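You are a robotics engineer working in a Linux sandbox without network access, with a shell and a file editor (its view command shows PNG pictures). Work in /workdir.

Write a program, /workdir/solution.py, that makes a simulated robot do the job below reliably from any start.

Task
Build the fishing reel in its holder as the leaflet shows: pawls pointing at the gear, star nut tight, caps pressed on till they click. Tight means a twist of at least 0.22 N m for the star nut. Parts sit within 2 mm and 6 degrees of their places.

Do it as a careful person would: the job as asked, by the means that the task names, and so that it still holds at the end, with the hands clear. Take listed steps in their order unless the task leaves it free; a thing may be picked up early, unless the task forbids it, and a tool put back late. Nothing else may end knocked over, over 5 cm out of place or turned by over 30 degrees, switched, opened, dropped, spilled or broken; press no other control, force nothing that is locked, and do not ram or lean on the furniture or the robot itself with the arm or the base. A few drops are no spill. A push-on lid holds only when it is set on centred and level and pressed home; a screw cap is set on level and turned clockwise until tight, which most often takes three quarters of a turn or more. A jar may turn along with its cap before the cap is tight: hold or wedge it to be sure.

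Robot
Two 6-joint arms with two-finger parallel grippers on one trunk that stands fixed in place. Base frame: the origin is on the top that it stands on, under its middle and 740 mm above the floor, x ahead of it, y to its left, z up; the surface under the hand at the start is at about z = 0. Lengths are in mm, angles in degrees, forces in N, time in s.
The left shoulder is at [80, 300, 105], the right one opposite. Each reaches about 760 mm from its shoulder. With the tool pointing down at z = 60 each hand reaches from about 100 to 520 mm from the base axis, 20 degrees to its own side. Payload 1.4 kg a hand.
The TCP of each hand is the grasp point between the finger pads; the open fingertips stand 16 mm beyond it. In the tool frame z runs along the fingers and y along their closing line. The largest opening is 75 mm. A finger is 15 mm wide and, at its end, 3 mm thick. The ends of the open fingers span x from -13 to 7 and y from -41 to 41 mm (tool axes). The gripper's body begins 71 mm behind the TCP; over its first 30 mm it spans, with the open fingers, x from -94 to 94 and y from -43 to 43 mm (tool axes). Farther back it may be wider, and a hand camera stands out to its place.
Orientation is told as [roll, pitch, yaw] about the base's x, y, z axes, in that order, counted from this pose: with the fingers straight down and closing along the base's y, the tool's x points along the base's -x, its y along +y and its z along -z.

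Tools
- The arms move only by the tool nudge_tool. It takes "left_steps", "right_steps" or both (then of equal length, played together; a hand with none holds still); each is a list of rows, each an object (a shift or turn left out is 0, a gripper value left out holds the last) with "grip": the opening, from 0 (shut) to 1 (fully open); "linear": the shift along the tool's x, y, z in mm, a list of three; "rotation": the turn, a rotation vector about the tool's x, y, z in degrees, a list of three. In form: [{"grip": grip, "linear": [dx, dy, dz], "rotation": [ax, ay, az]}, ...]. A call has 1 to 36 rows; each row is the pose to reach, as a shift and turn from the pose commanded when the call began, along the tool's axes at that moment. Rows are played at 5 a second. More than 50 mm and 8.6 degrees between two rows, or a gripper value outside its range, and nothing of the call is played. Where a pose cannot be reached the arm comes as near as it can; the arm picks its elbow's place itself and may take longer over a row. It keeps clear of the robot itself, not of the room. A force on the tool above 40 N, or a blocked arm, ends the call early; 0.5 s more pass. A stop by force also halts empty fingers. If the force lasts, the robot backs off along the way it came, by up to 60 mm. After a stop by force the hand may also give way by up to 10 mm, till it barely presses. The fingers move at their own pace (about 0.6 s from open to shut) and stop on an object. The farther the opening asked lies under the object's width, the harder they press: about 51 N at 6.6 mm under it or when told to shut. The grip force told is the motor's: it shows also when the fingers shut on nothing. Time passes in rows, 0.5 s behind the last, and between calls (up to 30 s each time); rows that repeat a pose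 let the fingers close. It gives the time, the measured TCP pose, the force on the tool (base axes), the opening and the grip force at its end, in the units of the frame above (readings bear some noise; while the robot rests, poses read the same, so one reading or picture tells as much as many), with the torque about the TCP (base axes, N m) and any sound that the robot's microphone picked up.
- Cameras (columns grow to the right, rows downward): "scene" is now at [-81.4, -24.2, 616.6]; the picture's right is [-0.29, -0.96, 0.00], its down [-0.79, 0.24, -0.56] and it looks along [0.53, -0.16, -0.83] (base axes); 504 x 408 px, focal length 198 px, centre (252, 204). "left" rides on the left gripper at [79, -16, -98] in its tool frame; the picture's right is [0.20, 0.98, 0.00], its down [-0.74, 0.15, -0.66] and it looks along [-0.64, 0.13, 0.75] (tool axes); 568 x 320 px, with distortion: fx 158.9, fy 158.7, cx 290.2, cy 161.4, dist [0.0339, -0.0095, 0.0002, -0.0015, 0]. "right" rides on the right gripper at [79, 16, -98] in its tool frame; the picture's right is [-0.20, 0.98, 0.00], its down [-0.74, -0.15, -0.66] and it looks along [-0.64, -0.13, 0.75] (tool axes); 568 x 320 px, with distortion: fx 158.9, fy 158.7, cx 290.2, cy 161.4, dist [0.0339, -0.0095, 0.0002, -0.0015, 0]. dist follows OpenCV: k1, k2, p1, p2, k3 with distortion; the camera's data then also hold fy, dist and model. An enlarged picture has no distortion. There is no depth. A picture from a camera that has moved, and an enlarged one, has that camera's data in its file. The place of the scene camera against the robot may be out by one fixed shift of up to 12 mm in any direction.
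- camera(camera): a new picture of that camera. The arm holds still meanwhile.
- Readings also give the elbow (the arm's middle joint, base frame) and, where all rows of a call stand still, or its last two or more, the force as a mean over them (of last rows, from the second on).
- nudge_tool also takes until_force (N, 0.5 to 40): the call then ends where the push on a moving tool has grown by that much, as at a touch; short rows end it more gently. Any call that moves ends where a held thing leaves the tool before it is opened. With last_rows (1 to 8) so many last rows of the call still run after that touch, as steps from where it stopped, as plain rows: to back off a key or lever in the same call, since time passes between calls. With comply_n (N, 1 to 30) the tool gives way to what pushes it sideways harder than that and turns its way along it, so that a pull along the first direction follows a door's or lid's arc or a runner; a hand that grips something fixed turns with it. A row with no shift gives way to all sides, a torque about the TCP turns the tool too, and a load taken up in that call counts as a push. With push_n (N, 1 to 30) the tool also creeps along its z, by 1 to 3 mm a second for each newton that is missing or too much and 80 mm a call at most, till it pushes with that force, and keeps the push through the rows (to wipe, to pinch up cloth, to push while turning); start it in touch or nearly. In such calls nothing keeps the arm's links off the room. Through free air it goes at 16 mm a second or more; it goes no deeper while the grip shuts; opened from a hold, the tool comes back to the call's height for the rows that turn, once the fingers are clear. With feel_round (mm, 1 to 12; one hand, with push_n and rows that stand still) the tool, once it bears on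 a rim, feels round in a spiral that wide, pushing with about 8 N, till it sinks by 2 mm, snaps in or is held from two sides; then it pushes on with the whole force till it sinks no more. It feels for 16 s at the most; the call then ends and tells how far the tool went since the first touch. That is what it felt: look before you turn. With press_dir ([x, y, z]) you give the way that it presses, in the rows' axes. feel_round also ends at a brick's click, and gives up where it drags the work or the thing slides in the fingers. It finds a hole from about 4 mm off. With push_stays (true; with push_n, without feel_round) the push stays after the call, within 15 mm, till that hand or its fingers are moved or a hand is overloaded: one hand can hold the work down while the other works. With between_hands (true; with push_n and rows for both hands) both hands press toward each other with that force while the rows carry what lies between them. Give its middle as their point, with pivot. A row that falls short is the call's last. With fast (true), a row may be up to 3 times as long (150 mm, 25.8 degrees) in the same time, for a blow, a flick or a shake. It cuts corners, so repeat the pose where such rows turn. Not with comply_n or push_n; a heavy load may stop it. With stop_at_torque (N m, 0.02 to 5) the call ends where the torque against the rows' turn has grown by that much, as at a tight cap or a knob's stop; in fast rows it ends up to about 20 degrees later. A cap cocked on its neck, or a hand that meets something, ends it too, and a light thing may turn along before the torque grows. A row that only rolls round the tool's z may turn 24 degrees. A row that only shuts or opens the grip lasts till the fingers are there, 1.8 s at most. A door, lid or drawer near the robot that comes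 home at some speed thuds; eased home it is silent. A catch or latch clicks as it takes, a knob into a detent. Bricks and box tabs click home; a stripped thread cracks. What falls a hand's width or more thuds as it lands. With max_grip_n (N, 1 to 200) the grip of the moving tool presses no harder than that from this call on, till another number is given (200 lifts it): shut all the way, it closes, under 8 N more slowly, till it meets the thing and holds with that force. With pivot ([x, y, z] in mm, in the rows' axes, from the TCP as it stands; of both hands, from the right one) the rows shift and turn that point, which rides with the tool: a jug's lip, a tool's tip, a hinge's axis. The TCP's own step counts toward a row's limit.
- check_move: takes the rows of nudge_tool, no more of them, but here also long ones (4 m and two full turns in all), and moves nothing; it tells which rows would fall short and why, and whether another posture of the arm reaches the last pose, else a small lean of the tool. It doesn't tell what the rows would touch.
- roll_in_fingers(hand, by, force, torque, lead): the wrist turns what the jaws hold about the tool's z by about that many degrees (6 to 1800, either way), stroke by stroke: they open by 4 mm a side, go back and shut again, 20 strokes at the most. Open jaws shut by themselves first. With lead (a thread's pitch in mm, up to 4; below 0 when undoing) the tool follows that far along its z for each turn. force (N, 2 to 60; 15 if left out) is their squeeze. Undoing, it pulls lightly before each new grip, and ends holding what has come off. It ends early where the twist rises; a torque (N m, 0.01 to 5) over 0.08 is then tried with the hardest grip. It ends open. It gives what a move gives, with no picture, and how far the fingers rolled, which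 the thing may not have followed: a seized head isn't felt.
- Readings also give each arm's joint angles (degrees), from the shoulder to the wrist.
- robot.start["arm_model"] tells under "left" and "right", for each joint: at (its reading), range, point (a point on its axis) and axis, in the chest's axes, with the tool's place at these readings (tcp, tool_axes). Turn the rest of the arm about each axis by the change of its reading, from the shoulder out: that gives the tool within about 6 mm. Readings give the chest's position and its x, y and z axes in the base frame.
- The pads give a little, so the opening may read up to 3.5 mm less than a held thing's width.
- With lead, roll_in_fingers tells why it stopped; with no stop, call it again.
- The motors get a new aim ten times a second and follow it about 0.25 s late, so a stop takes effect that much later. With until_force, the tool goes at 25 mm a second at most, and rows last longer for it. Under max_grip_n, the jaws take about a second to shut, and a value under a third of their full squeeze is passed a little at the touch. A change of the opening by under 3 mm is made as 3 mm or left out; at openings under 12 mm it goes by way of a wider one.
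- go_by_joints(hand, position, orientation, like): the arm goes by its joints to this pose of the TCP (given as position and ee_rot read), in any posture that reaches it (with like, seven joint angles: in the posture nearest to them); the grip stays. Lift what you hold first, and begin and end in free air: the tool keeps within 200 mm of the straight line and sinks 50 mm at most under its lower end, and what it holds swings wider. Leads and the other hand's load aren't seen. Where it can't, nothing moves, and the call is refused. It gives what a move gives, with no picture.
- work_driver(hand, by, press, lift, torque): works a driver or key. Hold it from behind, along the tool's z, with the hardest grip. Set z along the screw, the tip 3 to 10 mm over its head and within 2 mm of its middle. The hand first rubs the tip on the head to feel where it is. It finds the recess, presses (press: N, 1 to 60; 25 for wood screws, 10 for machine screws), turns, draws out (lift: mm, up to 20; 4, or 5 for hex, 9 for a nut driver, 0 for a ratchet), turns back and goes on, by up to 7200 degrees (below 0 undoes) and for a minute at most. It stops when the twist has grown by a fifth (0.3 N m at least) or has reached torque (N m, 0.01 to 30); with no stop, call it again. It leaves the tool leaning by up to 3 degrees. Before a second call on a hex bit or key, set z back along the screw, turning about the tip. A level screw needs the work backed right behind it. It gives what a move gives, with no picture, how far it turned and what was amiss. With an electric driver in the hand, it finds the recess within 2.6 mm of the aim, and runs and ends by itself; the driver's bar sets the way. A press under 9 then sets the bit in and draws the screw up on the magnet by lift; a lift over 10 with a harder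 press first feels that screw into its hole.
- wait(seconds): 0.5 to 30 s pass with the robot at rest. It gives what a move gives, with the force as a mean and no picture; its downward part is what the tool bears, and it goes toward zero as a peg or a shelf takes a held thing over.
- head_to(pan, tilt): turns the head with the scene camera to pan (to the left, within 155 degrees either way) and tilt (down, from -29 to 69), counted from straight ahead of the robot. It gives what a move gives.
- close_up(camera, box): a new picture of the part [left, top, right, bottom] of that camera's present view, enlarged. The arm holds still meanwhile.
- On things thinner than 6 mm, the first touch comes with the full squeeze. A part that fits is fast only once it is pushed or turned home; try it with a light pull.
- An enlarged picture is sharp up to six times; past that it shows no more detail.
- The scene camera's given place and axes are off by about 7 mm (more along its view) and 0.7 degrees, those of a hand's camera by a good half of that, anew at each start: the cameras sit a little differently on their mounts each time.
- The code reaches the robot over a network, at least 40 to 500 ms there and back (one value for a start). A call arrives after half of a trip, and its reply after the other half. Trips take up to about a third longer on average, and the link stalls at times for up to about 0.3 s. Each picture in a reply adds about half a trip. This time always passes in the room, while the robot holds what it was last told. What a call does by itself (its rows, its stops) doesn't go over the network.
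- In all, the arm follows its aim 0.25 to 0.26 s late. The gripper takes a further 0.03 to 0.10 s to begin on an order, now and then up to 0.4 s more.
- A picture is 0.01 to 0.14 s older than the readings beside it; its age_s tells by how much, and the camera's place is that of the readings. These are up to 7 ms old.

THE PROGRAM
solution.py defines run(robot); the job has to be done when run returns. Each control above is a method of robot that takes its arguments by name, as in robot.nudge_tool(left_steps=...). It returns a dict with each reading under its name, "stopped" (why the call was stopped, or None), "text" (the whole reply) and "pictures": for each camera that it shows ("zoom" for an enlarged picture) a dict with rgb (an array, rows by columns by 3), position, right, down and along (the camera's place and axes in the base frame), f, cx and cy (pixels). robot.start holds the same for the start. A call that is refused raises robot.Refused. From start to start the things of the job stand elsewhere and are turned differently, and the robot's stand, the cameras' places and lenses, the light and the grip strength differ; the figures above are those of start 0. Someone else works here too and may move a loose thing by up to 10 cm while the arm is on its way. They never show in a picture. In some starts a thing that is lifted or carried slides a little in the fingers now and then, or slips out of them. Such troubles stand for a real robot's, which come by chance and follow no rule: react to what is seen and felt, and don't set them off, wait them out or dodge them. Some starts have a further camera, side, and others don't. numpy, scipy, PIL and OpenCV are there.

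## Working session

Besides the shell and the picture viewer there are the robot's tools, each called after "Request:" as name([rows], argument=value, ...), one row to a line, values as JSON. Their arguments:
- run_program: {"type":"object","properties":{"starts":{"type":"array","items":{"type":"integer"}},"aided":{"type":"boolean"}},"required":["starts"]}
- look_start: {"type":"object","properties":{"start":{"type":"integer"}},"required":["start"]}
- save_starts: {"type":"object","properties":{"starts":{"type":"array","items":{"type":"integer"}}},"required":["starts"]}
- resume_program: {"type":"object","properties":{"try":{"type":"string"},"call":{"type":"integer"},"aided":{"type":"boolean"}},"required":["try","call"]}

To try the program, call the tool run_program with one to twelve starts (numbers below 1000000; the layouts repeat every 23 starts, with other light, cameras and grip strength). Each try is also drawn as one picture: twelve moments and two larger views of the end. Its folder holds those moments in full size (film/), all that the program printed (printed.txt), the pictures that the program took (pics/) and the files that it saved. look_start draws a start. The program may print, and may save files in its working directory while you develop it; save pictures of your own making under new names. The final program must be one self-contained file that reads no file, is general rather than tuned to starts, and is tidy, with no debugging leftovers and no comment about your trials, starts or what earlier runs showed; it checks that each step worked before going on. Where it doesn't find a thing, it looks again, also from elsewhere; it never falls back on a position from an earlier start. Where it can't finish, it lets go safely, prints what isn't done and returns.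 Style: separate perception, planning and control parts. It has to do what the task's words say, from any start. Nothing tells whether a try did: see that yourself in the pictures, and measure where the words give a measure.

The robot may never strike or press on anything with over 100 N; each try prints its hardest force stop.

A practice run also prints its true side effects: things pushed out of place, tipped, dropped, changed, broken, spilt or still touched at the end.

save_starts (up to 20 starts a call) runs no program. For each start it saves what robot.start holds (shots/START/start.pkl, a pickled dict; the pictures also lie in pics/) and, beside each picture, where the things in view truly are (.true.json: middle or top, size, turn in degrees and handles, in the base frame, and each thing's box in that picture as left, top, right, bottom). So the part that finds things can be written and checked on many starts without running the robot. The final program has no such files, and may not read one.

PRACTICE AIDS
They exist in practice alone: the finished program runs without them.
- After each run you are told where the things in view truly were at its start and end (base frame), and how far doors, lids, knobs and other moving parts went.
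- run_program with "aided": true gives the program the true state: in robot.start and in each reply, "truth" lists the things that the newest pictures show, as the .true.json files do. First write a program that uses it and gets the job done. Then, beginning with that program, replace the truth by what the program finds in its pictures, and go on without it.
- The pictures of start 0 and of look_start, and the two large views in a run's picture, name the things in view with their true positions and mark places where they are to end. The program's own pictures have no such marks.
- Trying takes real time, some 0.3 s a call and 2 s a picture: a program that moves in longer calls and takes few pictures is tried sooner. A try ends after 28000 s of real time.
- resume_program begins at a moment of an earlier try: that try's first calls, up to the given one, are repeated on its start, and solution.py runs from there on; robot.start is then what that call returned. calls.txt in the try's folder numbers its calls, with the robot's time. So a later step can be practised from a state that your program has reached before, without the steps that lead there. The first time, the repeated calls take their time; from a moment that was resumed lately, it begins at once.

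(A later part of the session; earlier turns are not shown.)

```bash
cd /workdir && cat src/55_planning.py
```

```text
# ======================================================================================================
# Planning: how each part is held, where it goes, and how the arm gets there
# ======================================================================================================

PARKED, ASIDE = (100, 300, 215, 26), (0, 200, 205, 26)
OFF_MAST, OFF_SHOULDER, OFF_OTHER_ARM = 10.0, 14.0, 26.0
UPRIGHT_LEANS = (10, 17, 3, 24, -8)
LEANS = UPRIGHT_LEANS + (31, 38, 44)
LONG_LEANS = LEANS + (47, 50, 54, 58, 62, 66, 70)
DRAWN = (PAWL, GEAR, BEARING, PRESSURE_PLATE, SLEEVE, NUT, SPINDLE_CAP, HANDLE, HANDLE_CAP)
ALL_WAYS = tuple(range(0, 360, 15))


class Hold:
    """A way to hold a kind: the hand's directions in the part's frame, the part's width between the fingers,
    the height of the fingertips' lowest corner on it, and the height of what they can touch first, if anything."""

    def __init__(self, ways, width, height=0.0, floor=0.0, force=200.0):
        self.ways, self.width, self.height, self.floor, self.force = ways, width, height, floor, force

    def clearance(self, kind):
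        """How far above its grip the hand is clear of the part."""
        return kind.shape.height - self.height + 10

    def tool(self, way, lean):
        """The tool's pose in the part's frame."""
        axes = tool_axes(way, lean)
        tips = 0.06 * lean * heading(way) + (self.height + 6.4 * abs(math.sin(math.radians(lean)))) * UP
        return Pose(tips - FINGERTIP * axes[:, 2], axes)


HOLDS = {
    PLATE: [Hold(ALL_WAYS, 12, 45, None), Hold(ALL_WAYS, 12, 60, None)],
    PAWL: [Hold(tuple(half + k for half in (0, 180) for k in (-24, -12, 0, 12, 24)), 14.8, 3.0)],
    GEAR: [Hold(tuple(11.25 + 22.5 * k for k in range(16)), 36.3)],
    BEARING: [Hold(ALL_WAYS, 24, 0.8)],
    SPOOL: [Hold(ALL_WAYS, 35.8, 23.65, 23.65)],
    WASHER: [Hold(ALL_WAYS, 34, -2.0, None, 12.0), Hold(ALL_WAYS, 34, force=12.0)],
    PRESSURE_PLATE: [Hold(ALL_WAYS, 34)],
    SLEEVE: [Hold(ALL_WAYS, 20)],
    NUT: [Hold(tuple(range(30, 360, 60)), 44, 1.5)],
    SPINDLE_CAP: [Hold(ALL_WAYS, 19, 1.5)],
    HANDLE: [Hold(ALL_WAYS, 18, 9, None), Hold(ALL_WAYS, 18, 16, None)],
    HANDLE_CAP: [Hold(ALL_WAYS, 16, 1.5)],
    GUARD: [Hold((0, 180), 11.8, 28, None), Hold((90, 270), 45.6, 30, None)],
}
SPANNER_HOLD = Hold(tuple(range(0, 360, 60)), 38, -1.5)
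PRESSING_GAPS = {PLATE: 0, PAWL: 10, GEAR: 17, BEARING: 16, SPOOL: 28, WASHER: 20, PRESSURE_PLATE: 20, SLEEVE: 15.5,
                 SPINDLE_CAP: 0, HANDLE: 11.5, HANDLE_CAP: 0, GUARD: 0}


class Seat:
    """A part's place on another thing. The part goes straight down onto it from the entry height,
    and may be let go up to the drop above it. A firm seat is a push fit."""

    def __init__(self, kind, base, x, y, z, entry, yaw=0.0, drop=0.0, firm=False):
        self.kind, self.base, self.pose = kind, base, Pose.upright(x, y, z, yaw)
        self.rise, self.drop, self.firm = entry - z, drop, firm


SEATS = [
    Seat(PLATE, HOLDER, 0, 0, HOLDER_TOP, 30),
    Seat(PAWL, PLATE, PAWL_PIN, 0, 5.8, PAWL_PIN_TOP, 180, drop=2),
    Seat(PAWL, PLATE, -PAWL_PIN, 0, 5.8, PAWL_PIN_TOP, drop=2),
    Seat(GEAR, PLATE, 0, 0, 7.0, SPINDLE_TOP, drop=24),
    Seat(BEARING, PLATE, 0, 0, 16.0, SPINDLE_TOP, drop=12, firm=True),
    Seat(SPOOL, PLATE, 0, 0, 18.0, SPINDLE_TOP, 20),
    Seat(BEARING, PLATE, 0, 0, 46.0, SPINDLE_TOP, drop=12, firm=True),
    Seat(WASHER, PLATE, 0, 0, 54.0, SPINDLE_TOP, drop=7),
    Seat(PRESSURE_PLATE, PLATE, 0, 0, 57.0, SPINDLE_TOP, drop=3),
    Seat(SLEEVE, PLATE, 0, 0, 65.0, SPINDLE_TOP, drop=3),
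    Seat(NUT, PLATE, 0, 0, 77.0, SPINDLE_TOP),
    Seat(SPINDLE_CAP, PLATE, 0, 0, 90.3, SPINDLE_TOP, firm=True),
    Seat(HANDLE, SPOOL, HANDLE_PIN, 0, 23.65, HANDLE_PIN_TOP, drop=3),
    Seat(HANDLE, SPOOL, -HANDLE_PIN, 0, 23.65, HANDLE_PIN_TOP, drop=3),
    Seat(HANDLE_CAP, SPOOL, HANDLE_PIN, 0, 49.0, HANDLE_PIN_TOP, firm=True),
    Seat(HANDLE_CAP, SPOOL, -HANDLE_PIN, 0, 49.0, HANDLE_PIN_TOP, firm=True),
    Seat(GUARD, PLATE, 0, GUARD_PINS, 4.6, GUARD_PIN_TOP),
]
STEPS = SEATS[:5] + SEATS[1:3] + SEATS[5:]  # the pawls are checked once more before the spool hides them
CLICKING = (SPINDLE_CAP, HANDLE_CAP)


class Grasp:
    """A hold with one direction and lean: the part's pose in the tool's frame, and the room on each side of it."""

    def __init__(self, hold, way, lean, spare=6.0):
        self.hold, self.way, self.lean, self.spare = hold, way, lean, spare
        self.part = hold.tool(way, lean).inverse()

    @property
    def opening(self):
        return self.hold.width + 2 * self.spare


class Room:
    """The free room for one arm, among the things of the scene, the robot's mast and the rods of its other arm."""

    def __init__(self, scene, posture, other_arm, but=()):
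        self.posture = posture
        shapes = [thing.placed for thing in scene.things if thing.state != HELD and thing not in but]
        self.points = np.concatenate([pose(shape.cloud) for shape, pose in shapes] + [scene.clutter] + FEET.solids[0].cloud(6.0))
        self.tree = cKDTree(self.points)
        self.rods = [(MAST.solids[0], OFF_MAST)] + [(other_arm[0], OFF_SHOULDER)]
        self.rods += [(rod, OFF_OTHER_ARM) for rod in other_arm[1:]]

    def around_hand(self, tool, gap, above=-FAR, load=None):
        """The distance from the hand, and from its load, to the nearest point above some height."""
        points = self.points[self.tree.query_ball_point(tool((-10, 0, -45)), 150)]
        points = points[points[:, 2] > above]
        least = tool(camera_shape(self.posture.linkage.sign).corners)[:, 2].min()
        least = min(least, tool(hand_shape(round(gap)).pieces[-1])[:, 2].min())
        if len(points):
            local = tool.inverse()(points)
            shapes = [(hand_shape(round(gap)), local), (camera_shape(self.posture.linkage.sign), local)]
            shapes += [(load[0], load[1].inverse()(local))] if load else []
            least = min([least] + [shape.distances(inner).min() for shape, inner in shapes])
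        return float(least)

    def around_arm(self, joints):
        rods = self.posture.linkage.links(joints + self.posture.errors[:6])
        least = min(min(rod.a[2], rod.b[2]) - rod.radius for rod in rods)
        for rod in rods:
            near = self.tree.query_ball_point((rod.a + rod.b) / 2, norm(rod.b - rod.a) / 2 + rod.radius + 20)
            least = min([least] + ([rod.distances(self.points[near]).min()] if near else []))
        return float(least)

    def off_robot(self, joints, gap=30.0, load=None):
        """How much farther the arm is from the rest of the robot, and from refused poses, than it has to be."""
        linkage = self.posture.linkage
        links, tool = linkage.links(joints), linkage.tool(joints)
        hand = tool(hand_points(linkage.sign, 10 * round(gap / 10)))
        if load:
            hand = np.concatenate([hand, (tool @ load[1])(load[0].corners[::3])])
        points = np.concatenate([hand] + [link.a + shares(7) * (link.b - link.a) for link in links])
        radii = np.repeat([0.0] + [link.radius for link in links], [len(hand)] + [7] * len(links))
        gaps = [(rod.distances(points) - radii).min() - margin for rod, margin in self.rods]
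        gaps += [rod.distances(hand).min() - OFF_SHOULDER for rod in (Capsule(flat(linkage.base), linkage.base, 45), links[0])]
        gaps += [norm(tool.p - pose.p) + 2 * tool.turn_to(pose) - 30 for pose in self.posture.shunned]
        return float(min(gaps))

    def around(self, joints, gap, load=None):
        tool = self.posture.tool_at(joints)
        lowest = min(lowest_point(hand_shape(round(gap)), tool)[2], lowest_point(load[0], tool @ load[1])[2] if load else FAR)
        return min(self.around_hand(tool, gap, load=load), self.around_arm(joints), 10 + self.off_robot(joints, gap, load), lowest)

    def effort(self, tool, least_room=3.0):
        """How awkward a pose is for the arm; infinite where it can't be taken."""
        joints, room = self.posture.nearest_joints(tool)
        apart = self.off_robot(joints) if room >= least_room else -FAR
        if apart < -12:
            return math.inf
        crowded = max(0.0, 30 - apart) / 8 + max(0.0, -apart) / 3
        return max(0.0, 10 - room) / 4 + abs(joints[4]) / 40 + (joints[5] / 100) ** 2 + crowded

    def tightness(self, tool, gap, wanted, least):
        """How cramped it is for a hand that comes straight down to a pose; infinite where it doesn't fit."""
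        room = self.around_hand(tool, gap, lowest_point(hand_shape(round(gap)), tool)[2] + wanted / 2)
        if room < least or self.around_arm(self.posture.nearest_joints(tool)[0]) < 3:
            return math.inf
        return 3 * max(0.0, wanted - room) / wanted

    def route(self, goal, gap, load=None):
        """Joint angles to pass on the way to a goal, as low as is safe, or None if no way is free."""
        start, linkage = self.posture.read, self.posture.linkage
        ends = [(self.posture.tool_at(joints), self.around(joints, gap, load)) for joints in (start, goal)]

        def leaving(joints, height, way):
            """Straight up, and then: no more, drawn in, tucked in, or swung to the front."""
            tool = self.posture.tool_at(joints)
            lifted = tool.raised(max(0.0, height - tool.p[2]))
            inward = max(0.0, linkage.reach_to(tool.p) - 220) * heading(linkage.direction_to(tool.p))
            up = self.posture.nearest_joints(lifted)[0]
            return [joints, up, (up, self.posture.nearest_joints(lifted.shifted(-inward))[0],
                                 linkage.station(joints[0] * linkage.sign, 175, max(height, 205), 26), up * [0.6, 1, 1, 1, 1, 1])[way]]

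        def spare_room(path, bar):
            worst = FAR
            for a, b in zip(path, path[1:]):
                steps = 1 + int(norm(linkage.tool(a).p - linkage.tool(b).p) / 20 + np.abs(b - a).max() / 8)
                for joints in np.linspace(a, b, steps + 1)[1:]:
                    place = self.posture.tool_at(joints).p
                    needed = min([16.0] + [room - 2 + 0.3 * norm(place - tool.p) for tool, room in ends])
                    worst = min(worst, self.around(joints, gap, load) - needed)
                    if worst < bar:
                        return worst
            return worst

        best, most = None, -9.0
        options = itertools.product((0, 70, 100, 135, 170, 210, 260), range(4), range(4))
        for height, out, back in sorted(options, key=lambda option: max(1, *option[1:])):
            path = leaving(start, height, out) + leaving(goal, height, back)[::-1]
            room = spare_room(path, most)
            if room > most:
                best, most = [b for a, b in zip(path, path[1:]) if np.abs(b - a).max() > 0.01], room
            if most >= 0:
                break
        return best


def lowest_point(shape, pose):
    corners = pose(shape.corners)
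    return corners[corners[:, 2].argmin()]


def grasps_of(room, thing, leans):
    """The grasps that an arm can take on a thing as it stands, each with its cost, the best first."""
    found = []
    for rank, hold in enumerate(HOLDS[thing.kind]):
        for way, lean in itertools.product(hold.ways, leans if thing.pose.p[2] + hold.height > -1 else ()):
            tool = thing.pose @ hold.tool(way, lean)
            cost = rank + abs(lean - 10) / 12 + room.effort(tool) + 0.3 * room.effort(tool.raised(hold.clearance(thing.kind)), 0.5)
            if cost < math.inf and thing.kind.shape.distances(hold.tool(way, lean)(fingertips(hold.width + 2))).min() > -0.5:
                found.append((cost, Grasp(hold, way, lean)))
    return sorted(found, key=lambda item: item[0])


def fingertips(gap):
    return np.concatenate([piece for piece in hand_shape(round(gap)).pieces[:-2]])


def crowding(room, thing, grasp):
    """How cramped a grasp is. The fingers open less wide where that helps."""
    options = []
    for spare in (6.0, 3.5):
        cost = room.tightness(thing.pose @ grasp.part.inverse(), grasp.hold.width + 2 * spare, min(spare, 5.0), 1.5)
        options.append((cost + (6 - spare) / 2, spare))
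        if cost == 0:
            break
    cost, grasp.spare = min(options)
    return cost


def first_grasp(room, thing):
    """The best of all grasps on a thing that have room, or None."""
    return next((grasp for _, grasp in grasps_of(room, thing, LONG_LEANS) if crowding(room, thing, grasp) < math.inf), None)


class Setting:
    """How a held part is set down: its pose there, and how far above that the hand has to let go."""

    def __init__(self, turn, short, cost):
        self.turn, self.short, self.cost = turn, short, cost


def settings_of(room, kind, grasp, place, rise, drop, known=None, turns=None, slack=0.0):
    """The best way to set a held part straight down on a place from some height, or None. Slack lessens the margins."""
    known = {} if known is None else known
    period = kind.period or 15
    options = []
    for turn in np.arange(0, 360, period) if turns is None else turns:
        key = (round(grasp.way + turn) % 360, grasp.lean, grasp.hold)
        if key not in known:
            tool = place @ Pose(R=rot_z(turn)) @ grasp.part.inverse()
            known[key] = (0.0, 0.5 * room.effort(tool, 3 - 2 * slack) + room.effort(tool.raised(rise + 8), 3 - 2 * slack))
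            if known[key][1] < math.inf:
                shorts = np.linspace(0, drop, 1 + min(int(drop / 2), 5))
                costs = [short / 10 + max(room.tightness(tool.raised(short), grasp.hold.width + wider, 5.0, 1.5 - 1.5 * slack)
                                          for wider in (0, 7)) for short in shorts]
                known[key] = (shorts[np.argmin(costs)], known[key][1] + min(costs))
        options.append(Setting(turn, *known[key]))
    best = min(options, key=lambda setting: setting.cost)
    return best if best.cost < math.inf else None


def plan_move(room, thing, place, rise, drop, leans=LEANS, turns=None):
    """The best grasp that lets an arm take a thing and set it on a place: cost and grasp, or None."""
    best, known = None, {}
    for cost, grasp in grasps_of(room, thing, leans):
        if best and cost + 0.5 > best[0]:
            break
        setting = settings_of(room, thing.kind, grasp, place, rise, drop, known, turns)
        if setting and (best is None or cost + setting.cost < best[0]):
            cost += setting.cost + crowding(room, thing, grasp)
            if cost < (best[0] if best else math.inf):
                best = (cost, grasp)
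    return best


def plan_press(room, kind, place, rise):
    """The tool's pose with its fingertips on top of a part in its place, or None."""
    height, options = min(kind.shape.height, 36.0) if kind is SPOOL else kind.shape.height, []
    for way, lean in itertools.product(ALL_WAYS, LEANS):
        tool = place @ Hold((), 0, height).tool(way, lean).shifted(0.17 * np.sign(lean) * min(abs(lean), 24) * heading(way))
        options.append((abs(lean - 3) / 12 + room.effort(tool) + room.effort(tool.raised(rise)), tool))
    for cost, tool in sorted(options, key=lambda option: option[0]):
        if cost < math.inf and room.tightness(tool, PRESSING_GAPS[kind] + 3, 5.0, 1.5) < math.inf:
            return tool
    return None


class Stroke:
    """A pose of the shut hand on a thing, told from the thing's foot, and the shift that draws the thing along."""

    def __init__(self, style, tool, shift):
        self.style, self.tool, self.shift = style, tool, shift

    def poses(self, thing):
        return [self.tool.shifted(thing.pose.p + share * self.shift) for share in (0, 0.5, 1)]


def plan_stroke(room, thing, farthest=45.0, failed=()):
    """How an arm can draw a far thing nearer, or None. The hand lies on its side, with the fingertips behind
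    the thing or in its bore. Styles of stroke that have failed are put last."""
    shape, linkage, options = thing.kind.shape, room.posture.linkage, []
    tips = fingertips(0)[fingertips(0)[:, 2] > 0]
    styles = {(shape.radius + 3, 90): 0, (shape.radius + 3, 66): 1.5, (3, 66): 2, (0, 66): 3, (3, 90): 5, (-3, 90): 7}
    for turn, lean, sign, style in itertools.product((0, -12, 12, -24, 24, -36, 36), range(40, 75, 2), (1, -1), styles):
        direction = linkage.direction_to(thing.pose.p) + turn
        axes = tool_axes(direction, lean, sign * style[1])
        corners = tips @ axes.T
        lowest = corners[corners[:, 2] < corners[:, 2].min() + 0.3].mean(0)
        tool = Pose(style[0] * heading(direction) + (shape.height - 1) * UP - lowest, axes)
        cost = room.effort(tool.shifted(thing.pose.p)) + lean / 12 + styles[style] + 4 * failed.count(style)
        for share in (1, 0.5) if cost < math.inf else ():
            stroke = Stroke(style, tool, -share * farthest * heading(direction))
            ahead = thing.pose.p + stroke.shift + 8 * UP - np.outer((0, 25, 50), heading(direction - turn))
            options.append((cost + 2 / share + max(0.0, 30 + shape.radius - room.tree.query(ahead)[0].min()) / 8, stroke))
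    for least, (_, stroke) in itertools.product((6.0, 1.5), sorted(options, key=lambda option: option[0])):
        load = (shape, stroke.poses(thing)[0].inverse() @ thing.pose)
        if all(room.around_hand(tool, 0, load=load) > least and room.around_arm(room.posture.nearest_joints(tool)[0]) > 3
               and room.effort(tool) < math.inf for tool in stroke.poses(thing)):
            return stroke
    return None


def free_swing(room, tool, about, gap):
    """How far the hand can turn clockwise about an upright axis."""
    for angle in range(0, 220, 10):
        turned = tool.turned(rot_z(-angle), about)
        if room.effort(turned) + room.effort(turned.raised(12), 1.0) == math.inf or room.tightness(turned.raised(8), gap, 5.0, 1.5) == math.inf:
            return angle - 10
    return 210


def spanner_grasp(room, nut):
    """The grasp from which a hand can turn the nut farthest: that angle, and the grasp."""
    grasps = [Grasp(SPANNER_HOLD, way, 0) for way in SPANNER_HOLD.ways]
    swings = [(free_swing(room, nut.pose @ grasp.part.inverse(), nut.pose.p, 62), grasp) for grasp in grasps]
    return max(swings, key=lambda swing: swing[0])


def viewpoint(room, point, distance, hidden=lambda eye: 0.0, gap=50.0):
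    """Joint angles from which the hand's camera looks down on a point from about some distance, or None.

    A function tells which share of what is to be seen is hidden from a camera's place.
    """
    linkage = room.posture.linkage
    options = []
    offsets = (35, 75), (55, 110), (85, 145), (130, 150), (190, 170), (260, 200)
    for turn, lean, (back, height) in itertools.product((0, -25, 25, -50, 50, -80, 80, -110, 110), (5, 20, 35, 50), offsets):
        direction = linkage.direction_to(point) + turn
        tool = Pose(point - back * heading(direction) + height * UP, tool_axes(direction, lean))
        cost = room.effort(tool) + lean / 25 + abs(math.hypot(back, height) - distance) / 30
        options.append((cost + (8 * hidden(tool(lens_of(linkage.sign))) if cost < math.inf else 0), tool))
    for cost, tool in sorted(options, key=lambda option: option[0]):
        joints = room.posture.nearest_joints(tool)[0]
        if cost < math.inf and min(room.around_hand(tool, gap), room.around_arm(joints), 12 + room.off_robot(joints, gap)) > 22:
            return joints
    return None


def with_twins(kind, turns):
    """Some turns of a kind, with all those after which it looks the same."""
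    return [turn + twin for turn in turns for twin in np.arange(0, 360, kind.period or 15)]


def free_spots(scene, thing, linkage, goal, reach=320.0, away_from=None):
    """Places on the bare table with room around them, at about some reach of an arm; the handiest first."""
    taken = ~ndimage.binary_closing(scene.bare, iterations=2) | scene.unknown
    for shape, pose in [(FEET, Pose())] + [other.placed for other in scene.things if other.state != HELD]:
        taken |= (shape.distances(pose.inverse()(CELLS.reshape(-1, 3))) < 6).reshape(taken.shape)
    room = CELL * ndimage.distance_transform_edt(~taken) - thing.kind.shape.radius

    def distances(point):
        return np.linalg.norm(CELLS - flat(point), axis=2)

    fitter = np.array([linkage.base[0], math.copysign(linkage.base[1], goal[1]), 0])
    cost = np.maximum(np.abs(distances(linkage.base) - reach) - 70, 0) + np.maximum(distances(fitter) - 450, 0)
    cost += 3 * np.maximum(55 - room, 0) + 0.1 * distances(goal) + 3 * np.maximum(170 - CELLS[..., 0], 0)
    if away_from is not None:
        cost += 4 * np.maximum(300 - distances(away_from), 0)
    cost[room < 8] = math.inf
    spots = []
    while len(spots) < 10 and cost.min() < 600:
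        spots.append(CELLS.reshape(-1, 3)[cost.argmin()])
        cost[distances(spots[-1]) < 45] = math.inf
    return spots
```

```bash
cd /workdir && sed -n 1,330p src/70_job.py
```

```text
# ======================================================================================================
# Control: the steps of the job
# ======================================================================================================

WORST_PLAN = 9.0
EASY_REACH, SHORTEST_STROKE_REACH = 640.0, 450.0
TABLE_DROP = 8.0
LIGHT_PUSH, FIRM_PUSH = 3.0, 27.0
SLIDING = (0.7, 0.3, 4.0), (0.7, 6.0, 4.0)
SEEKING = (0, 0), (0, 0), (1.3, 0), (-1.3, 0), (0, 1.3), (0, -1.3), (2.6, 0), (-2.6, 0)
FREE_TWIST, TIGHT_TWIST = 0.14, 0.42


class Stuck(Exception):
    """The job can't go on."""


class Bench:
    """The robot at the table: looking, travelling, taking things up and setting them down."""

    def __init__(self, robot):
        self.robot = robot
        self.scene = Scene()
        self.arms = left, right = [Arm(robot, side) for side in SIDES]
        left.partner, right.partner = right, left
        self.overhead = Camera(robot, "scene")
        self.has_head = "head pan, tilt" in robot.start
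        self.last_places = {}
        self.taken_from = None

    def room(self, arm, but=()):
        """The room that an arm has once the other is parked."""
        other = arm.partner.linkage
        return Room(self.scene, arm.posture, other.bulk(other.station(*PARKED)), but)

    def go(self, arm, joints, opening=None):
        """Parks the other arm, and takes an arm to joint readings."""
        other = arm.partner
        if np.abs(other.posture.read - other.linkage.station(*PARKED)).max() > 6:
            self.park(other)
        self.travel(arm, joints, opening)

    def park(self, arm, station=PARKED):
        self.travel(arm, arm.linkage.station(*station))

    def travel(self, arm, joints, opening=None):
        """Takes an arm to joint readings by a free way."""
        other = arm.partner
        room = Room(self.scene, arm.posture, other.linkage.bulk(other.posture.read))
        load = (arm.load.kind.shape, arm.grasp.part) if arm.load else None
        path = room.route(joints, arm.gap if opening is None else opening, load)
        if path is None:
            arm.posture.shun(joints)
            raise Trouble("no free way for the arm")
        arm.travel(path, opening, 30.0 if load else 42.0)

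    def start(self):
        """Looks over the table with the arms as they stand and with the arms drawn aside."""
        calibrated = [arm.eye.calibrate() for arm in self.arms]
        self.survey()
        for arm, done in zip(self.arms, calibrated):
            if done:
                arm.eye.look_round(self.scene, flat(arm.tool.p) * [0.9, 0.7, 0], 250.0)
            lifted = Pose(flat(arm.tool.p) + max(arm.tool.p[2], 180) * UP, rot_y(-20) @ arm.tool.R)
            arm.travel([arm.posture.nearest_joints(lifted)[0], arm.linkage.station(*ASIDE)])
            arm.aim_known = False
            done = done or arm.eye.calibrate()
            arm.travel([arm.linkage.station(*PARKED)])
            if not (done or arm.eye.calibrate()):
                raise Stuck("the fingertips don't show in the hand's camera")
        self.survey()

    def find_holder(self):
        for _ in range(4):
            self.search(HOLDER)
            with contextlib.suppress(Trouble):
                return self.confirm(self.handiest_arm(self.scene.one(HOLDER)), self.scene.one(HOLDER))
        raise Stuck("the holder doesn't show")

    def handiest_arm(self, thing):
        """The nearer arm, unless only the other one can take a thing."""
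        def can_take(arm):
            return thing.kind in HOLDS and first_grasp(self.room(arm), thing) is not None

        arms = sorted(self.arms, key=lambda arm: arm.linkage.reach_to(thing.pose.p))
        return next(filter(can_take, arms), arms[0])

    def survey(self):
        cells = CELLS[::3, ::3].reshape(-1, 3)
        cells = cells[within_reach(cells)]
        blockers = [(MAST, Pose())] + [blocker for arm in self.arms for blocker in arm.posture.blockers()]
        for pan in (-30, 30) if self.has_head else (0,):
            if self.has_head:
                self.robot.head_to(pan=pan, tilt=57)
                pose = camera_pose(self.robot.camera(camera="scene")["pictures"]["scene"])
                pictures = self.overhead.take(pose, cells[cells[:, 1] * np.sign(pan) > -200], 4.5)
            else:
                pictures = self.overhead.take(self.overhead.told, cells, 6.0)
            head = [] if self.has_head else [(HEAD, Pose())]
            self.scene.survey(View.stitched(pictures, camera_pose(pictures[0]), blockers + head))

    def inspect(self, arm, point, reach=70.0):
        """Goes to look at a place from near by; returns the things that were seen there."""
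        joints = viewpoint(self.room(arm), point, reach)
        if joints is None:
            raise Trouble("no place to look from")
        self.go(arm, joints, 50.0)
        return arm.eye.look_round(self.scene, flat(point), reach)

    def search(self, kind):
        """Looks for a loose thing of a kind till one is known for sure; after all looks the likeliest has to do."""
        for _ in self.looks(kind):
            if any(thing.merit >= SURE for thing in self.scene.loose(kind)):
                return
        if not self.scene.loose(kind):
            raise Stuck(f"no {kind.name} is to be seen")
        self.scene.loose(kind)[0].merits[kind] = SURE

    def looks(self, kind):
        """Looks where a kind was last, at what might be it, and all over the table; pauses after each look."""
        visited = []

        def second_looks():
            for thing in self.scene.might_be(kind):
                if all(norm(thing.pose.p - place) > 30 for place in visited):
                    visited.append(thing.pose.p)
                    thing.merits[thing.kind] = min(thing.merit, SURE - 0.05)
                    yield self.glance(thing.middle, 70.0)

        yield
        if kind in self.last_places:
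            yield self.glance(self.last_places.pop(kind))
        yield from second_looks()
        for _ in range(2):
            self.scene.searched[:] = False
            for station in (PARKED, ASIDE):
                for arm in self.arms:
                    self.park(arm, station)
                yield self.survey()
            yield from second_looks()
            while (point := self.scene.least_searched()) is not None:
                self.scene.searched |= np.linalg.norm(CELLS - point, axis=2) < 130
                yield self.glance(point)
                yield from second_looks()

    def glance(self, point, reach=170.0):
        for arm in sorted(self.arms, key=lambda arm: abs(arm.linkage.reach_to(point) - 350)):
            with contextlib.suppress(Trouble):
                return self.inspect(arm, point, reach)

    def confirm(self, arm, thing):
        """Goes to look at a thing from near by, and returns it as it is found there."""
        reach = 70.0 + thing.kind.shape.radius / 2
        seen = self.inspect(arm if viewpoint(self.room(arm), thing.middle, reach) is not None else arm.partner, thing.middle, reach)
        seen = [other for other in self.scene.loose(thing.kind) if other in seen and other.merit >= SURE]
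        if not seen:
            self.forget(thing)
            raise Trouble(f"the {thing.kind.name} isn't where it was")
        return min(seen, key=lambda other: norm(other.pose.p - thing.pose.p))

    def sight(self, arm, thing, zoom=4.0, **options):
        """Finds a known thing again from where the hand is."""
        view = arm.eye.view(thing.middle + min(thing.kind.shape.radius + 6, 60) * round_directions(8), zoom)
        others = [other.placed for other in self.scene.near(thing.pose.p, 100, [thing]) if other.kind is not LEAFLET]
        others += [(arm.load.kind.shape, arm.load.pose)] if arm.load else []
        return view and arm.eye.insist(view, thing, others, **options)

    def hidden(self, arm, thing):
        """The share of a thing that its neighbours hide from a hand's camera."""
        others = [other.placed for other in self.scene.near(thing.pose.p, 100, [thing])]
        return hidden_share(*thing.placed, arm.tool(arm.eye.mount.p), others)

    def pick(self, arm, thing, grasp):
        """Takes a thing up and finds how it sits in the fingers."""
        hold, shape = grasp.hold, thing.kind.shape
        zoom = 4.5 if shape.radius < 30 else 2.5
        above, target = hold.clearance(thing.kind), thing.pose @ grasp.part.inverse()
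        near = min(above, 40.0) - 6

        def failure(reason):
            arm.posture.shun(arm.posture.nearest_joints(target)[0])
            return Trouble(f"the {thing.kind.name} {reason}")

        self.go(arm, arm.posture.nearest_joints(target.raised(above))[0], grasp.opening)
        for height, lower, play in ((above, near, 3.0), (near, 4.0, 1.0)):
            if not self.sight(arm, thing, zoom, play=play) and (height == above or self.hidden(arm, thing) < 0.5):
                raise failure("isn't where it was")
            target = thing.pose @ grasp.part.inverse()
            if not arm.settle(target.raised(height), within=grasp.spare / 2, tries=2):
                raise failure("can't be reached this way")
            arm.slide(target.raised(lower))
        touched = hold.floor is not None and arm.touch_down(target.raised(hold.floor - hold.height))
        if touched:
            arm.posture.felt(lowest_point(hand_shape(round(arm.gap)), arm.tool), thing.pose.p[2] + hold.floor)
        if not touched or hold.height > hold.floor:
            arm.settle(target, within=1.0, tries=2)
        else:
            arm.relax()
        arm.close(hold.force)
        if not -4.5 < arm.gap - hold.width < 2.5:
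            arm.open(grasp.opening)
            arm.slide(arm.tool.raised(above))
            raise failure("isn't between the fingers")
        part = arm.tool.inverse() @ thing.pose
        part = part.turned(turn_onto(part.axis, part.axis * [1, 0, 1]), part((0, 0, hold.height + 4)))
        grasp.part = part.shifted([0, -part((0, 0, hold.height + 4))[1], 0])
        arm.load, arm.grasp, thing.state, self.taken_from = thing, grasp, HELD, thing.pose.p
        arm.slide(arm.tool.raised(12))
        self.check_load(arm, (1.5, 0.4, 0.4 if touched else 0.9), (0.7, 0.7, 5))

    def check_load(self, arm, shift=(0.3, 0.15, 0.15), turn=(0.3, 0.3, 1.0), view=None):
        """Looks how the load sits in the fingers now."""
        kind, grasp = arm.load.kind, arm.grasp
        view = view or self.grip_view(arm)
        others = [(other.kind.shape, arm.tool.inverse() @ other.pose) for other in self.scene.near(arm.tool.p, 50)]
        fit, slid = (arm.eye.held(view, kind, grasp.part, *doubt, others) for doubt in ((shift, turn), SLIDING))
        if slid.score > max(fit.score + 0.12, 0.3):
            grasp.part = slid.pose
        elif fit.score > 0.2:
            grasp.part = fit.pose
        arm.load.pose = arm.tool @ grasp.part

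    def grip_view(self, arm):
        shape = arm.load.kind.shape
        return arm.eye.view(arm.tool([(0, 0, FINGERTIP)]), 4.0 if shape.radius < 30 else 2.0)

    def forget(self, thing):
        """Gives up the idea of where a thing is; it will be looked for around there first."""
        self.scene.things = [other for other in self.scene.things if other is not thing]
        self.last_places[thing.kind] = flat(thing.pose.p)

    def put_aside(self, arm):
        """Sets the load down on some free place, or where it was taken from if that is better for it."""
        spots = free_spots(self.scene, arm.load, arm.linkage, arm.load.pose.p)
        spots.insert(0 if arm.load.kind is WASHER else len(spots), self.taken_from)
        for spot in spots:
            if settings_of(self.room(arm), arm.load.kind, arm.grasp, Pose(spot), 10, TABLE_DROP, turns=ALL_WAYS):
                return self.set_down(arm, Pose(spot), ALL_WAYS)
        if norm(flat(arm.load.pose.p - self.taken_from)) > 20:
            raise Stuck(f"there is no free place for the {arm.load.kind.name}")
        return self.put_under(arm)

    def put_under(self, arm):
        """Sets the load down on what is right under it."""
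        arm.lower(arm.tool.raised(-arm.load.pose.p[2] - 3))
        arm.relax()
        thing = arm.load
        self.let_go(arm, LOOSE, thing.pose.p[2] + thing.kind.shape.height)
        self.forget(thing)

    def carry_to(self, arm, thing, spots, suits=lambda pose: True):
        """Sets a thing down on the first of some spots where that can be done, turned so that it suits."""
        room = self.room(arm)
        if first_grasp(room, thing) is None:
            return False
        for spot in spots:
            turns = with_twins(thing.kind, [turn for turn in thing.kind.yaws(45) if suits(Pose(spot, rot_z(turn)))])
            plan = turns and plan_move(room, thing, Pose(spot), 10, 0, LONG_LEANS, turns)
            if plan:
                self.pick(arm, thing, plan[1])
                self.set_down(arm, Pose(spot), turns)
                return True
        return False

    def draw_in(self, arm, thing, within):
        """Draws a thing over the table to within some reach, stroke by stroke; tells whether there was a stroke."""
        failed = []
        for count in range(8):
            reach = arm.linkage.reach_to(thing.pose.p)
            length = min(reach - within + 20, 45.0)
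            stroke = thing.kind in DRAWN and reach > within and plan_stroke(self.room(arm, [thing]), thing, length, failed)
            if not stroke:
                return count > 0
            self.go(arm, arm.posture.nearest_joints(stroke.poses(thing)[0].raised(22))[0], 0.0)
            for height in (14, 7):
                if not self.sight(arm, thing, 3.5):
                    raise Trouble(f"the {thing.kind.name} isn't where it was")
                arm.settle(stroke.poses(thing)[0].raised(height), within=1.5, tries=2)
            for tool in stroke.poses(thing)[::2]:
                arm.slide(tool, 5.0, free=False, push=LIGHT_PUSH)
            arm.slide(arm.tool.raised(20), free=False)
            thing.pose, thing.unsure = thing.pose.shifted(0.6 * stroke.shift), 12.0
            if not self.sight(arm, thing, 3.0, yaw_play=15.0):
                break
            if arm.linkage.reach_to(thing.pose.p) > reach - 6:
                failed.append(stroke.style)
        return True

    def in_the_way(self, arm, thing):
        """The loose thing that most keeps a hand from taking or drawing a thing, or None."""
        loose = [other for other in self.scene.near(thing.pose.p, 260, [thing]) if other.state == LOOSE and other.kind is not WASHER]
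        grasp = first_grasp(self.room(arm, loose), thing)
        stroke = None if grasp else plan_stroke(self.room(arm, loose + [thing]), thing)
        tools = [thing.pose @ grasp.part.inverse()] if grasp else stroke.poses(thing) if stroke else []
        shapes = hand_shape(round(grasp.opening) if grasp else 0), camera_shape(arm.linkage.sign)

        def distance(other):
            points = other.pose(other.kind.shape.cloud)
            return min([FAR] + [shape.distances(tool.inverse()(points)).min() for tool in tools for shape in shapes])

        return min((other for other in loose if distance(other) < 25), key=distance, default=None)

    def make_handy(self, arm, thing, goal, suits=lambda pose: True, away_from=None, depth=0):
        """Takes one step toward having a thing where it suits: draws it in, carries it, or clears its neighbour away.

        Tells whether there was such a step.
        """
        def spots(reach):
            return free_spots(self.scene, thing, arm.linkage, goal, reach, away_from)[:6]

        reach = arm.linkage.reach_to(thing.pose.p)
        if (self.draw_in(arm, thing, EASY_REACH) or self.carry_to(arm, thing, spots(320), suits)
                or reach > 590 and self.carry_to(arm, thing, spots(480))
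                or first_grasp(self.room(arm), thing) is None and self.draw_in(arm, thing, max(reach - 25, SHORTEST_STROKE_REACH))):
            return True
        blocker = self.in_the_way(arm, thing)
        if blocker is None or depth > 2:
            return False
        helper = self.handiest_arm(blocker)
        return self.make_handy(helper, self.confirm(helper, blocker), goal, away_from=thing.pose.p, depth=depth + 1)

    def set_down(self, arm, place, turns=None):
        """Sets the load down on the table."""
        setting = settings_of(self.room(arm), arm.load.kind, arm.grasp, place, 10, TABLE_DROP, turns=turns, slack=1.0)
        if setting is None:
            raise Trouble(f"the {arm.load.kind.name} can't be set down")
        place = place @ Pose(R=rot_z(setting.turn))
        self.go(arm, arm.posture.nearest_joints(place.raised(18) @ arm.grasp.part.inverse())[0])
        self.check_load(arm)
```

```bash
cd /workdir && sed -n 330,660p src/70_job.py
```

```text
        self.check_load(arm)
        tool = place @ arm.grasp.part.inverse()
        arm.slide(tool.raised(6))
        arm.touch_down(tool.raised(3), 12.0 - setting.short)
        arm.relax()
        thing = arm.load
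        self.let_go(arm, LOOSE, place.p[2] + thing.kind.shape.height)
        thing.pose, thing.unsure = thing.pose.raised(place.p[2] - thing.pose.p[2]), 3.0

    def let_go(self, arm, state, clear_of):
        """Opens the fingers and draws the hand straight up till its fingertips are above some height."""
        thing, opening = arm.load, arm.grasp.hold.width + 7
        thing.pose, thing.state = thing.pose.levelled(), state
        arm.load = None
        arm.open(opening)
        arm.slide(arm.tool.raised(max(clear_of + 6 - arm.tool((0, 0, FINGERTIP))[2], 5)), 12.0)
        arm.grasp = None


class Builder(Bench):
    """Fits the parts one after the other."""

    def __init__(self, robot):
        super().__init__(robot)
        self.fitted, self.fitter = {}, None
        self.twist, self.tight_grips = 0.0, 0

    def seat_pose(self, seat):
        return self.scene.one(seat.base).pose @ seat.pose

    def built(self, but):
        """The things that sit on other seats than one, each centred on its pin."""
        for seat, thing in self.fitted.items():
            if seat is not but and seat.base is not HOLDER:
                thing.pose = Pose(self.seat_pose(seat).p, thing.pose.R)
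        return [thing for seat, thing in self.fitted.items() if seat is not but]

    def best_plan(self, thing, seat, leans):
        """The arm that can best bring a thing to a seat, with cost and grasp; or None."""
        plans = [(plan_move(self.room(arm), thing, self.seat_pose(seat), seat.rise, seat.drop, leans), arm) for arm in self.arms]
        plans = [(arm, *plan) for plan, arm in plans if plan and plan[0] < WORST_PLAN]
        return min(plans, key=lambda plan: plan[1], default=None)

    def fetch(self, seat):
        """Gets a part for a seat into a hand that can fit it; a hand that leans far has to do only where no other can."""
        for leans in (LEANS,) if seat.kind is WASHER else (UPRIGHT_LEANS, LEANS):
            for _ in range(8):
                self.search(seat.kind)
                known = self.scene.loose(seat.kind)[:seat.kind.count]
                plans = {thing: self.best_plan(thing, seat, leans) for thing in known if thing.merit > 0.8 * known[0].merit}
                thing = min(plans, key=lambda thing: plans[thing][1] if plans[thing] else WORST_PLAN)
                arm = plans[thing][0] if plans[thing] else self.handiest_arm(thing)
                thing = self.confirm(arm, thing)
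                plan = self.best_plan(thing, seat, leans)
                if plan and plan[0] is arm:
                    self.pick(arm, thing, plan[2])
                    return arm
                if not plan and not self.make_handy(arm, thing, self.seat_pose(seat).p,
                                                    lambda pose: self.best_plan(Thing(seat.kind, pose), seat, leans)):
                    break
        raise Trouble(f"the {seat.kind.name} can't be brought to its place")

    def sight_seat(self, arm, seat):
        """Looks at the load, the holder and the thing that carries the seat."""
        holder, base = self.scene.one(HOLDER), self.scene.one(seat.base)
        near = arm.eye.view(arm.tool([(0, 0, FINGERTIP)]), 4.0 if seat.kind.shape.radius < 30 else 2.0)
        views = (arm.eye.view([holder.middle - ahead * unit(flat(arm.tool.R[:, 0]))], 1.8) for ahead in (0, 60, 120))
        wide = next(filter(None, views), None)
        if wide is None:
            raise Trouble("the holder is out of sight")
        if arm.load:
            self.check_load(arm, view=near)
            for view in (near, wide):
                view.blockers.append((arm.load.kind.shape, arm.grasp.part))
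        built = self.built(seat)
        seated = [self.fitted[seat]] if seat in self.fitted and not arm.load else []
        found = arm.eye.insist(wide, holder, [thing.placed for thing in seated + built], 0.25, play=holder.unsure / 2, yaw_play=0.5)
        holder.unsure = 0.4
        if base is not holder:
            for thing in [thing for thing in built if thing is base or thing.kind is SPOOL and thing.turned]:
                others = [other.placed for other in seated + built if other is not thing]
                found = arm.eye.follow(wide, thing, others, 0.2, 0.7, 2.0) or found
            whole = Shape(Placed(thing.kind.shape, base.pose.inverse() @ thing.pose)
                          for thing in self.built(seat) if thing.pose.p[2] >= base.pose.p[2])
            found = arm.eye.follow(near, base, [thing.placed for thing in seated], 0.2, 0.7, 1.0, shape=whole) or found
        if not found:
            raise Trouble(f"the {base.kind.name} doesn't show")

    def insert(self, arm, seat):
        """Brings the load over its seat, lines it up by sight and lowers it."""
        kind = arm.load.kind
        setting = settings_of(self.room(arm), kind, arm.grasp, self.seat_pose(seat), seat.rise, seat.drop, slack=1.0)
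        if setting is None:
            raise Trouble(f"the {kind.name} has to be taken anew")

        def tool(height):
            return (self.seat_pose(seat) @ Pose(R=rot_z(setting.turn))).raised(height) @ arm.grasp.part.inverse()

        def sinks(depth, trial):
            arm.slide(tool(max(seat.rise - depth, setting.short - 1)).shifted(trial), 3.0, free=False)
            return seat.rise - self.height_over(arm, seat) > 0.7 * depth - 1.4

        over = HOLDER_TOP + SPINDLE_TOP - self.seat_pose(seat).p[2] if seat.base is not HOLDER else seat.rise
        self.go(arm, arm.posture.nearest_joints(tool(over + 15))[0])
        if over > seat.rise:
            self.sight_seat(arm, seat)
            arm.settle(tool(over + 8), within=2.5, tries=1)
            arm.slide(tool(seat.rise + 12), 15.0)
        arm.clicks = 0
        for attempt, (ahead, aside) in enumerate(SEEKING):
            for height in (7, 2.5) if attempt == 0 else (2.5,):
                self.sight_seat(arm, seat)
                arm.slide(tool(seat.rise + height))
            self.sight_seat(arm, seat)
            trial = flat(arm.tool.R @ [ahead, aside, 0])
            arm.settle(tool(seat.rise + 2).shifted(trial), arm.grasp.part.p)
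            if all(sinks(depth, trial) for depth in (7, 12) if depth == 7 or depth <= seat.rise - setting.short + 1):
                break
            arm.slide(tool(seat.rise + 4), free=False)
        else:
            raise Trouble(f"the {kind.name} won't go on")
        self.fitted[seat] = arm.load
        if kind is NUT:
            return arm.press(arm.tool.raised(-10), 5.0)
        lowered = arm.lower(tool(setting.short))
        if seat.firm:
            arm.press(tool(setting.short), FIRM_PUSH, 0.0 if setting.short else 8.0)
        elif not setting.short or not lowered and self.height_over(arm, seat) > seat.drop + 3:
            arm.press(tool(setting.short), LIGHT_PUSH if self.height_over(arm, seat) < 3 else FIRM_PUSH / 2)
        arm.relax()
        thing = arm.load
        self.let_go(arm, FITTED, self.seat_pose(seat).p[2] + max(seat.rise, kind.shape.height + setting.short))
        thing.pose, thing.unsure = self.seat_pose(seat) @ Pose(R=rot_z(setting.turn)), 1.0

    def see_home(self, arm, seat):
        """Looks whether a part sits on its seat, and presses it down while it doesn't."""
        thing = self.fitted[seat]
        for tries_left in (2, 1, 0):
            off = self.measure(arm, seat)
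            home = off.p[2] < 4.5 and arm.clicks if seat.kind in CLICKING else off.p[2] < (1.3 if seat.firm else 2.5)
            straight = seat.kind is not PAWL or abs(off.yaw) < 3
            if home and straight or not tries_left:
                break
            if home:
                self.straighten(arm, seat, off.yaw)
            else:
                self.press_home(arm, seat, thing)
        if not home and (off.p[2] > 3.5 or seat.kind in CLICKING):
            raise Stuck(f"the {seat.kind.name} doesn't go home")
        thing.pose = Pose(self.seat_pose(seat).p, thing.pose.R)

    def straighten(self, arm, seat, turned):
        """Grips a pawl on its pin and turns it back."""
        pawl = self.fitted[seat]
        pawl.pose = Pose(self.seat_pose(seat).p + 1.5 * UP, pawl.pose.R)
        plan = plan_move(self.room(arm, [pawl]), pawl, self.seat_pose(seat).raised(1.5), 0, 0)
        if plan:
            grasp = plan[1]
            tool = pawl.pose @ grasp.part.inverse()
            self.go(arm, arm.posture.nearest_joints(tool.raised(14))[0], grasp.opening)
            self.sight_seat(arm, seat)
            tool = Pose(self.seat_pose(seat).p + 1.5 * UP, pawl.pose.R) @ grasp.part.inverse()
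            for height in (8, 0):
                arm.settle(tool.raised(height), within=0.6)
            arm.close(200.0)
            arm.slide(arm.tool.turned(rot_z(-turned), self.seat_pose(seat).p), free=False)
            arm.open(grasp.opening)
            arm.slide(arm.tool.raised(14))

    def press_home(self, arm, seat, thing):
        """Presses on a part from above with the fingertips."""
        place = Pose(self.seat_pose(seat).p, thing.pose.R)
        clear = max(seat.rise - seat.kind.shape.height, seat.drop, thing.pose.p[2] - place.p[2]) + 8
        tool = plan_press(self.room(arm, [thing]), seat.kind, place, clear)
        if tool is None:
            raise Stuck(f"the {seat.kind.name} can't be pressed home")
        self.go(arm, arm.posture.nearest_joints(tool.raised(clear))[0], PRESSING_GAPS[seat.kind])
        self.sight_seat(arm, seat)
        arm.settle(tool.raised(clear - 4), within=0.8)
        arm.lower(tool)
        arm.press(tool, FIRM_PUSH if seat.firm else FIRM_PUSH / 2, 8.0)
        arm.relax()
        arm.slide(tool.raised(clear), 12.0)

    def measure(self, arm, seat):
        """Looks how a part sits, from elsewhere if need be; returns its pose in its seat's frame."""
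        thing = self.fitted[seat]
        place = Pose(self.seat_pose(seat).p, thing.pose.R)
        others = [other.placed for other in self.scene.things if other.state == FITTED and other is not thing]

        def hidden(eye):
            return hidden_share(thing.kind.shape, place, eye, others)

        for distance in (None, 70.0, 120.0):
            joints = distance and viewpoint(self.room(arm), thing.middle, distance, hidden)
            if joints is not None:
                self.go(arm, joints, 50.0)
            if distance or hidden(arm.tool(arm.eye.mount.p)) < 0.5:
                self.sight_seat(arm, seat)
                fit = arm.eye.seated(thing.kind, Pose(self.seat_pose(seat).p, place.R), seat.rise + 2, others)
                if fit.score > 0.3:
                    thing.pose = Pose(flat(self.seat_pose(seat).p) + fit.pose.p[2] * UP, rot_z(fit.pose.yaw))
                    return self.seat_pose(seat).inverse() @ fit.pose
        self.forget(self.fitted.pop(seat))
        raise Trouble(f"the {seat.kind.name} isn't on its seat")

    def height_over(self, arm, seat):
        return arm.load.pose.p[2] - self.seat_pose(seat).p[2]

    def screw_on(self, arm, seat):
        """Turns the nut stroke by stroke, till it is tight in two grips."""
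        nut = self.fitted[seat]
        for _ in range(40):
            if not arm.load:
                arm = self.fitter = max(self.arms, key=lambda one: spanner_grasp(self.room(one), nut)[0] + 40 * (one is arm))
                self.grip_nut(arm, seat, nut)
            self.tight_grips = self.tight_grips + 1 if self.stroke(arm, seat) else 0
            arm.relax()
            nut.pose, nut.state = Pose(flat(self.seat_pose(seat).p) + nut.pose.p[2] * UP, rot_z(nut.pose.yaw)), FITTED
            arm.load = None
            arm.open(62)
            if self.tight_grips == 2:
                self.scene.one(SPOOL).turned = True
                arm.slide(arm.tool.raised(35), 12.0)
                if self.measure(arm, seat).p[2] > 2.5:
                    raise Stuck("the star nut jams on the thread")
                return
        raise Stuck("the star nut doesn't get tight")

    def stroke(self, arm, seat):
        """Turns the nut as far as the wrist allows, by short steps once it resists; tells whether it got tight."""
        axis = self.seat_pose(seat).p
        tool = Pose(flat(axis) + (arm.load.pose.p[2] - 1) * UP, rot_z(arm.load.pose.yaw)) @ arm.grasp.part.inverse()
        left, twists = free_swing(self.room(arm), tool, axis, arm.gap), [0.0, 0.0]
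        arm.slide(tool, free=False, push=5.0)
        while left > 0 and min(twists[-2:]) < TIGHT_TWIST and twists[-1] < 1.5 * TIGHT_TWIST:
            snug = self.twist > FREE_TWIST
            step = min(left, 3 if snug else 24 if self.height_over(arm, seat) < 2.5 else 75)
            tool = tool.raised(arm.tool.p[2] - 0.3 - tool.p[2])
            if not arm.swing(tool, axis, -step, 5.0, **{} if snug else {"stop_at_torque": 0.3}):
                self.twist = TIGHT_TWIST
                return False
            tool, left = tool.turned(rot_z(-step), axis), left - step
            twists.append(arm.twist)
            self.twist = max(arm.twist, 0.9 * self.twist)
        return twists[-1] >= TIGHT_TWIST

    def grip_nut(self, arm, seat, nut):
        """Swings the open hand back over the nut, and grips it across its points."""
        for _ in range(3):
            axis, yaw = nut.pose.p, nut.pose.yaw
            grasp = spanner_grasp(self.room(arm), nut)[1]
            above = (nut.pose @ grasp.part.inverse()).raised(6)
            if norm(flat(arm.tool.p - axis)) > 15:
                self.go(arm, arm.posture.nearest_joints(above.raised(30))[0], 62)
            angle = arm.posture.read[5] - arm.posture.nearest_joints(above)[0][5]
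            arm.slide(above.turned(rot_z(-angle), axis), opening=62)
            arm.swing(above.turned(rot_z(-angle), axis), axis, angle)
            self.measure(arm, seat)
            nut.pose = Pose(nut.pose.p, rot_z(yaw + wrap(nut.pose.yaw - yaw, NUT.period)))
            if abs(wrap(nut.pose.yaw - yaw)) < 8 and norm(flat(arm.tool.p - axis)) < 15:
                break
        else:
            raise Trouble("the star nut can't be gripped")
        arm.slide(nut.pose @ grasp.part.inverse(), opening=52)
        arm.settle(nut.pose @ grasp.part.inverse(), within=0.8, tries=2)
        arm.close(200.0)
        part = arm.tool.inverse() @ nut.pose
        grasp.part = part.shifted([0, -part.p[1], 0])
        arm.load, arm.grasp, nut.state = nut, grasp, HELD

    def fit(self, seat):
        """Fits one part, and begins again where a step goes wrong."""
        slipped = False
        for arm in self.arms:
            arm.posture.shunned.clear()
        for _ in range(20):
            try:
                for arm in [arm for arm in self.arms if arm.load]:
                    self.recover(arm, seat, slipped)
                if seat not in self.fitted:
                    self.fitter = self.fetch(seat)
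                    self.insert(self.fitter, seat)
                return (self.screw_on if seat.kind is NUT else self.see_home)(self.fitter, seat)
            except Trouble as trouble:
                print("Once more:", trouble)
                slipped = isinstance(trouble, Slip)
        raise Stuck(f"the {seat.kind.name} isn't fitted")

    def recover(self, arm, seat, slipped):
        """Frees a hand after a trouble. A part that slipped out right over its seat may be on it."""
        thing, place = arm.load, self.seat_pose(seat)
        over_seat = thing.kind is seat.kind and norm(flat(thing.pose.p - place.p)) < 6
        if slipped or seat in self.fitted:
            arm.load = None
            if over_seat:
                height = np.clip(thing.pose.p[2] - place.p[2], 0, seat.rise)
                self.fitted[seat], thing.state, thing.pose = thing, FITTED, Pose(place.p + height * UP, rot_z(thing.pose.yaw))
            else:
                self.forget(thing)
            arm.open(arm.grasp.hold.width + 7)
        arm.slide(arm.tool.raised(max(place.p[2] + seat.rise + 12 - thing.pose.p[2], 12) if over_seat else 12), free=False)
        if arm.load:
            self.put_aside(arm)

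    def finish(self):
        """Sets down what is still in a hand, right below it if nowhere else, and draws the arms aside."""
        for arm in sorted(self.arms, key=lambda arm: arm.load is None):
            for step in (self.put_aside, self.put_aside, self.put_under):
                with contextlib.suppress(Trouble, Stuck):
                    if arm.load:
                        step(arm)
            with contextlib.suppress(Trouble):
                self.park(arm)


def run(robot):
    builder, done = Builder(robot), 0
    try:
        builder.start()
        builder.find_holder()
        for seat in STEPS:
            builder.fit(seat)
            done = max(done, SEATS.index(seat) + 1)
        print("The reel is built.")
    except (Stuck, Trouble) as reason:
        print(f"Stopped: {reason}. Not done:", ", ".join(seat.kind.name for seat in SEATS[done:]))
    finally:
        builder.finish()
```

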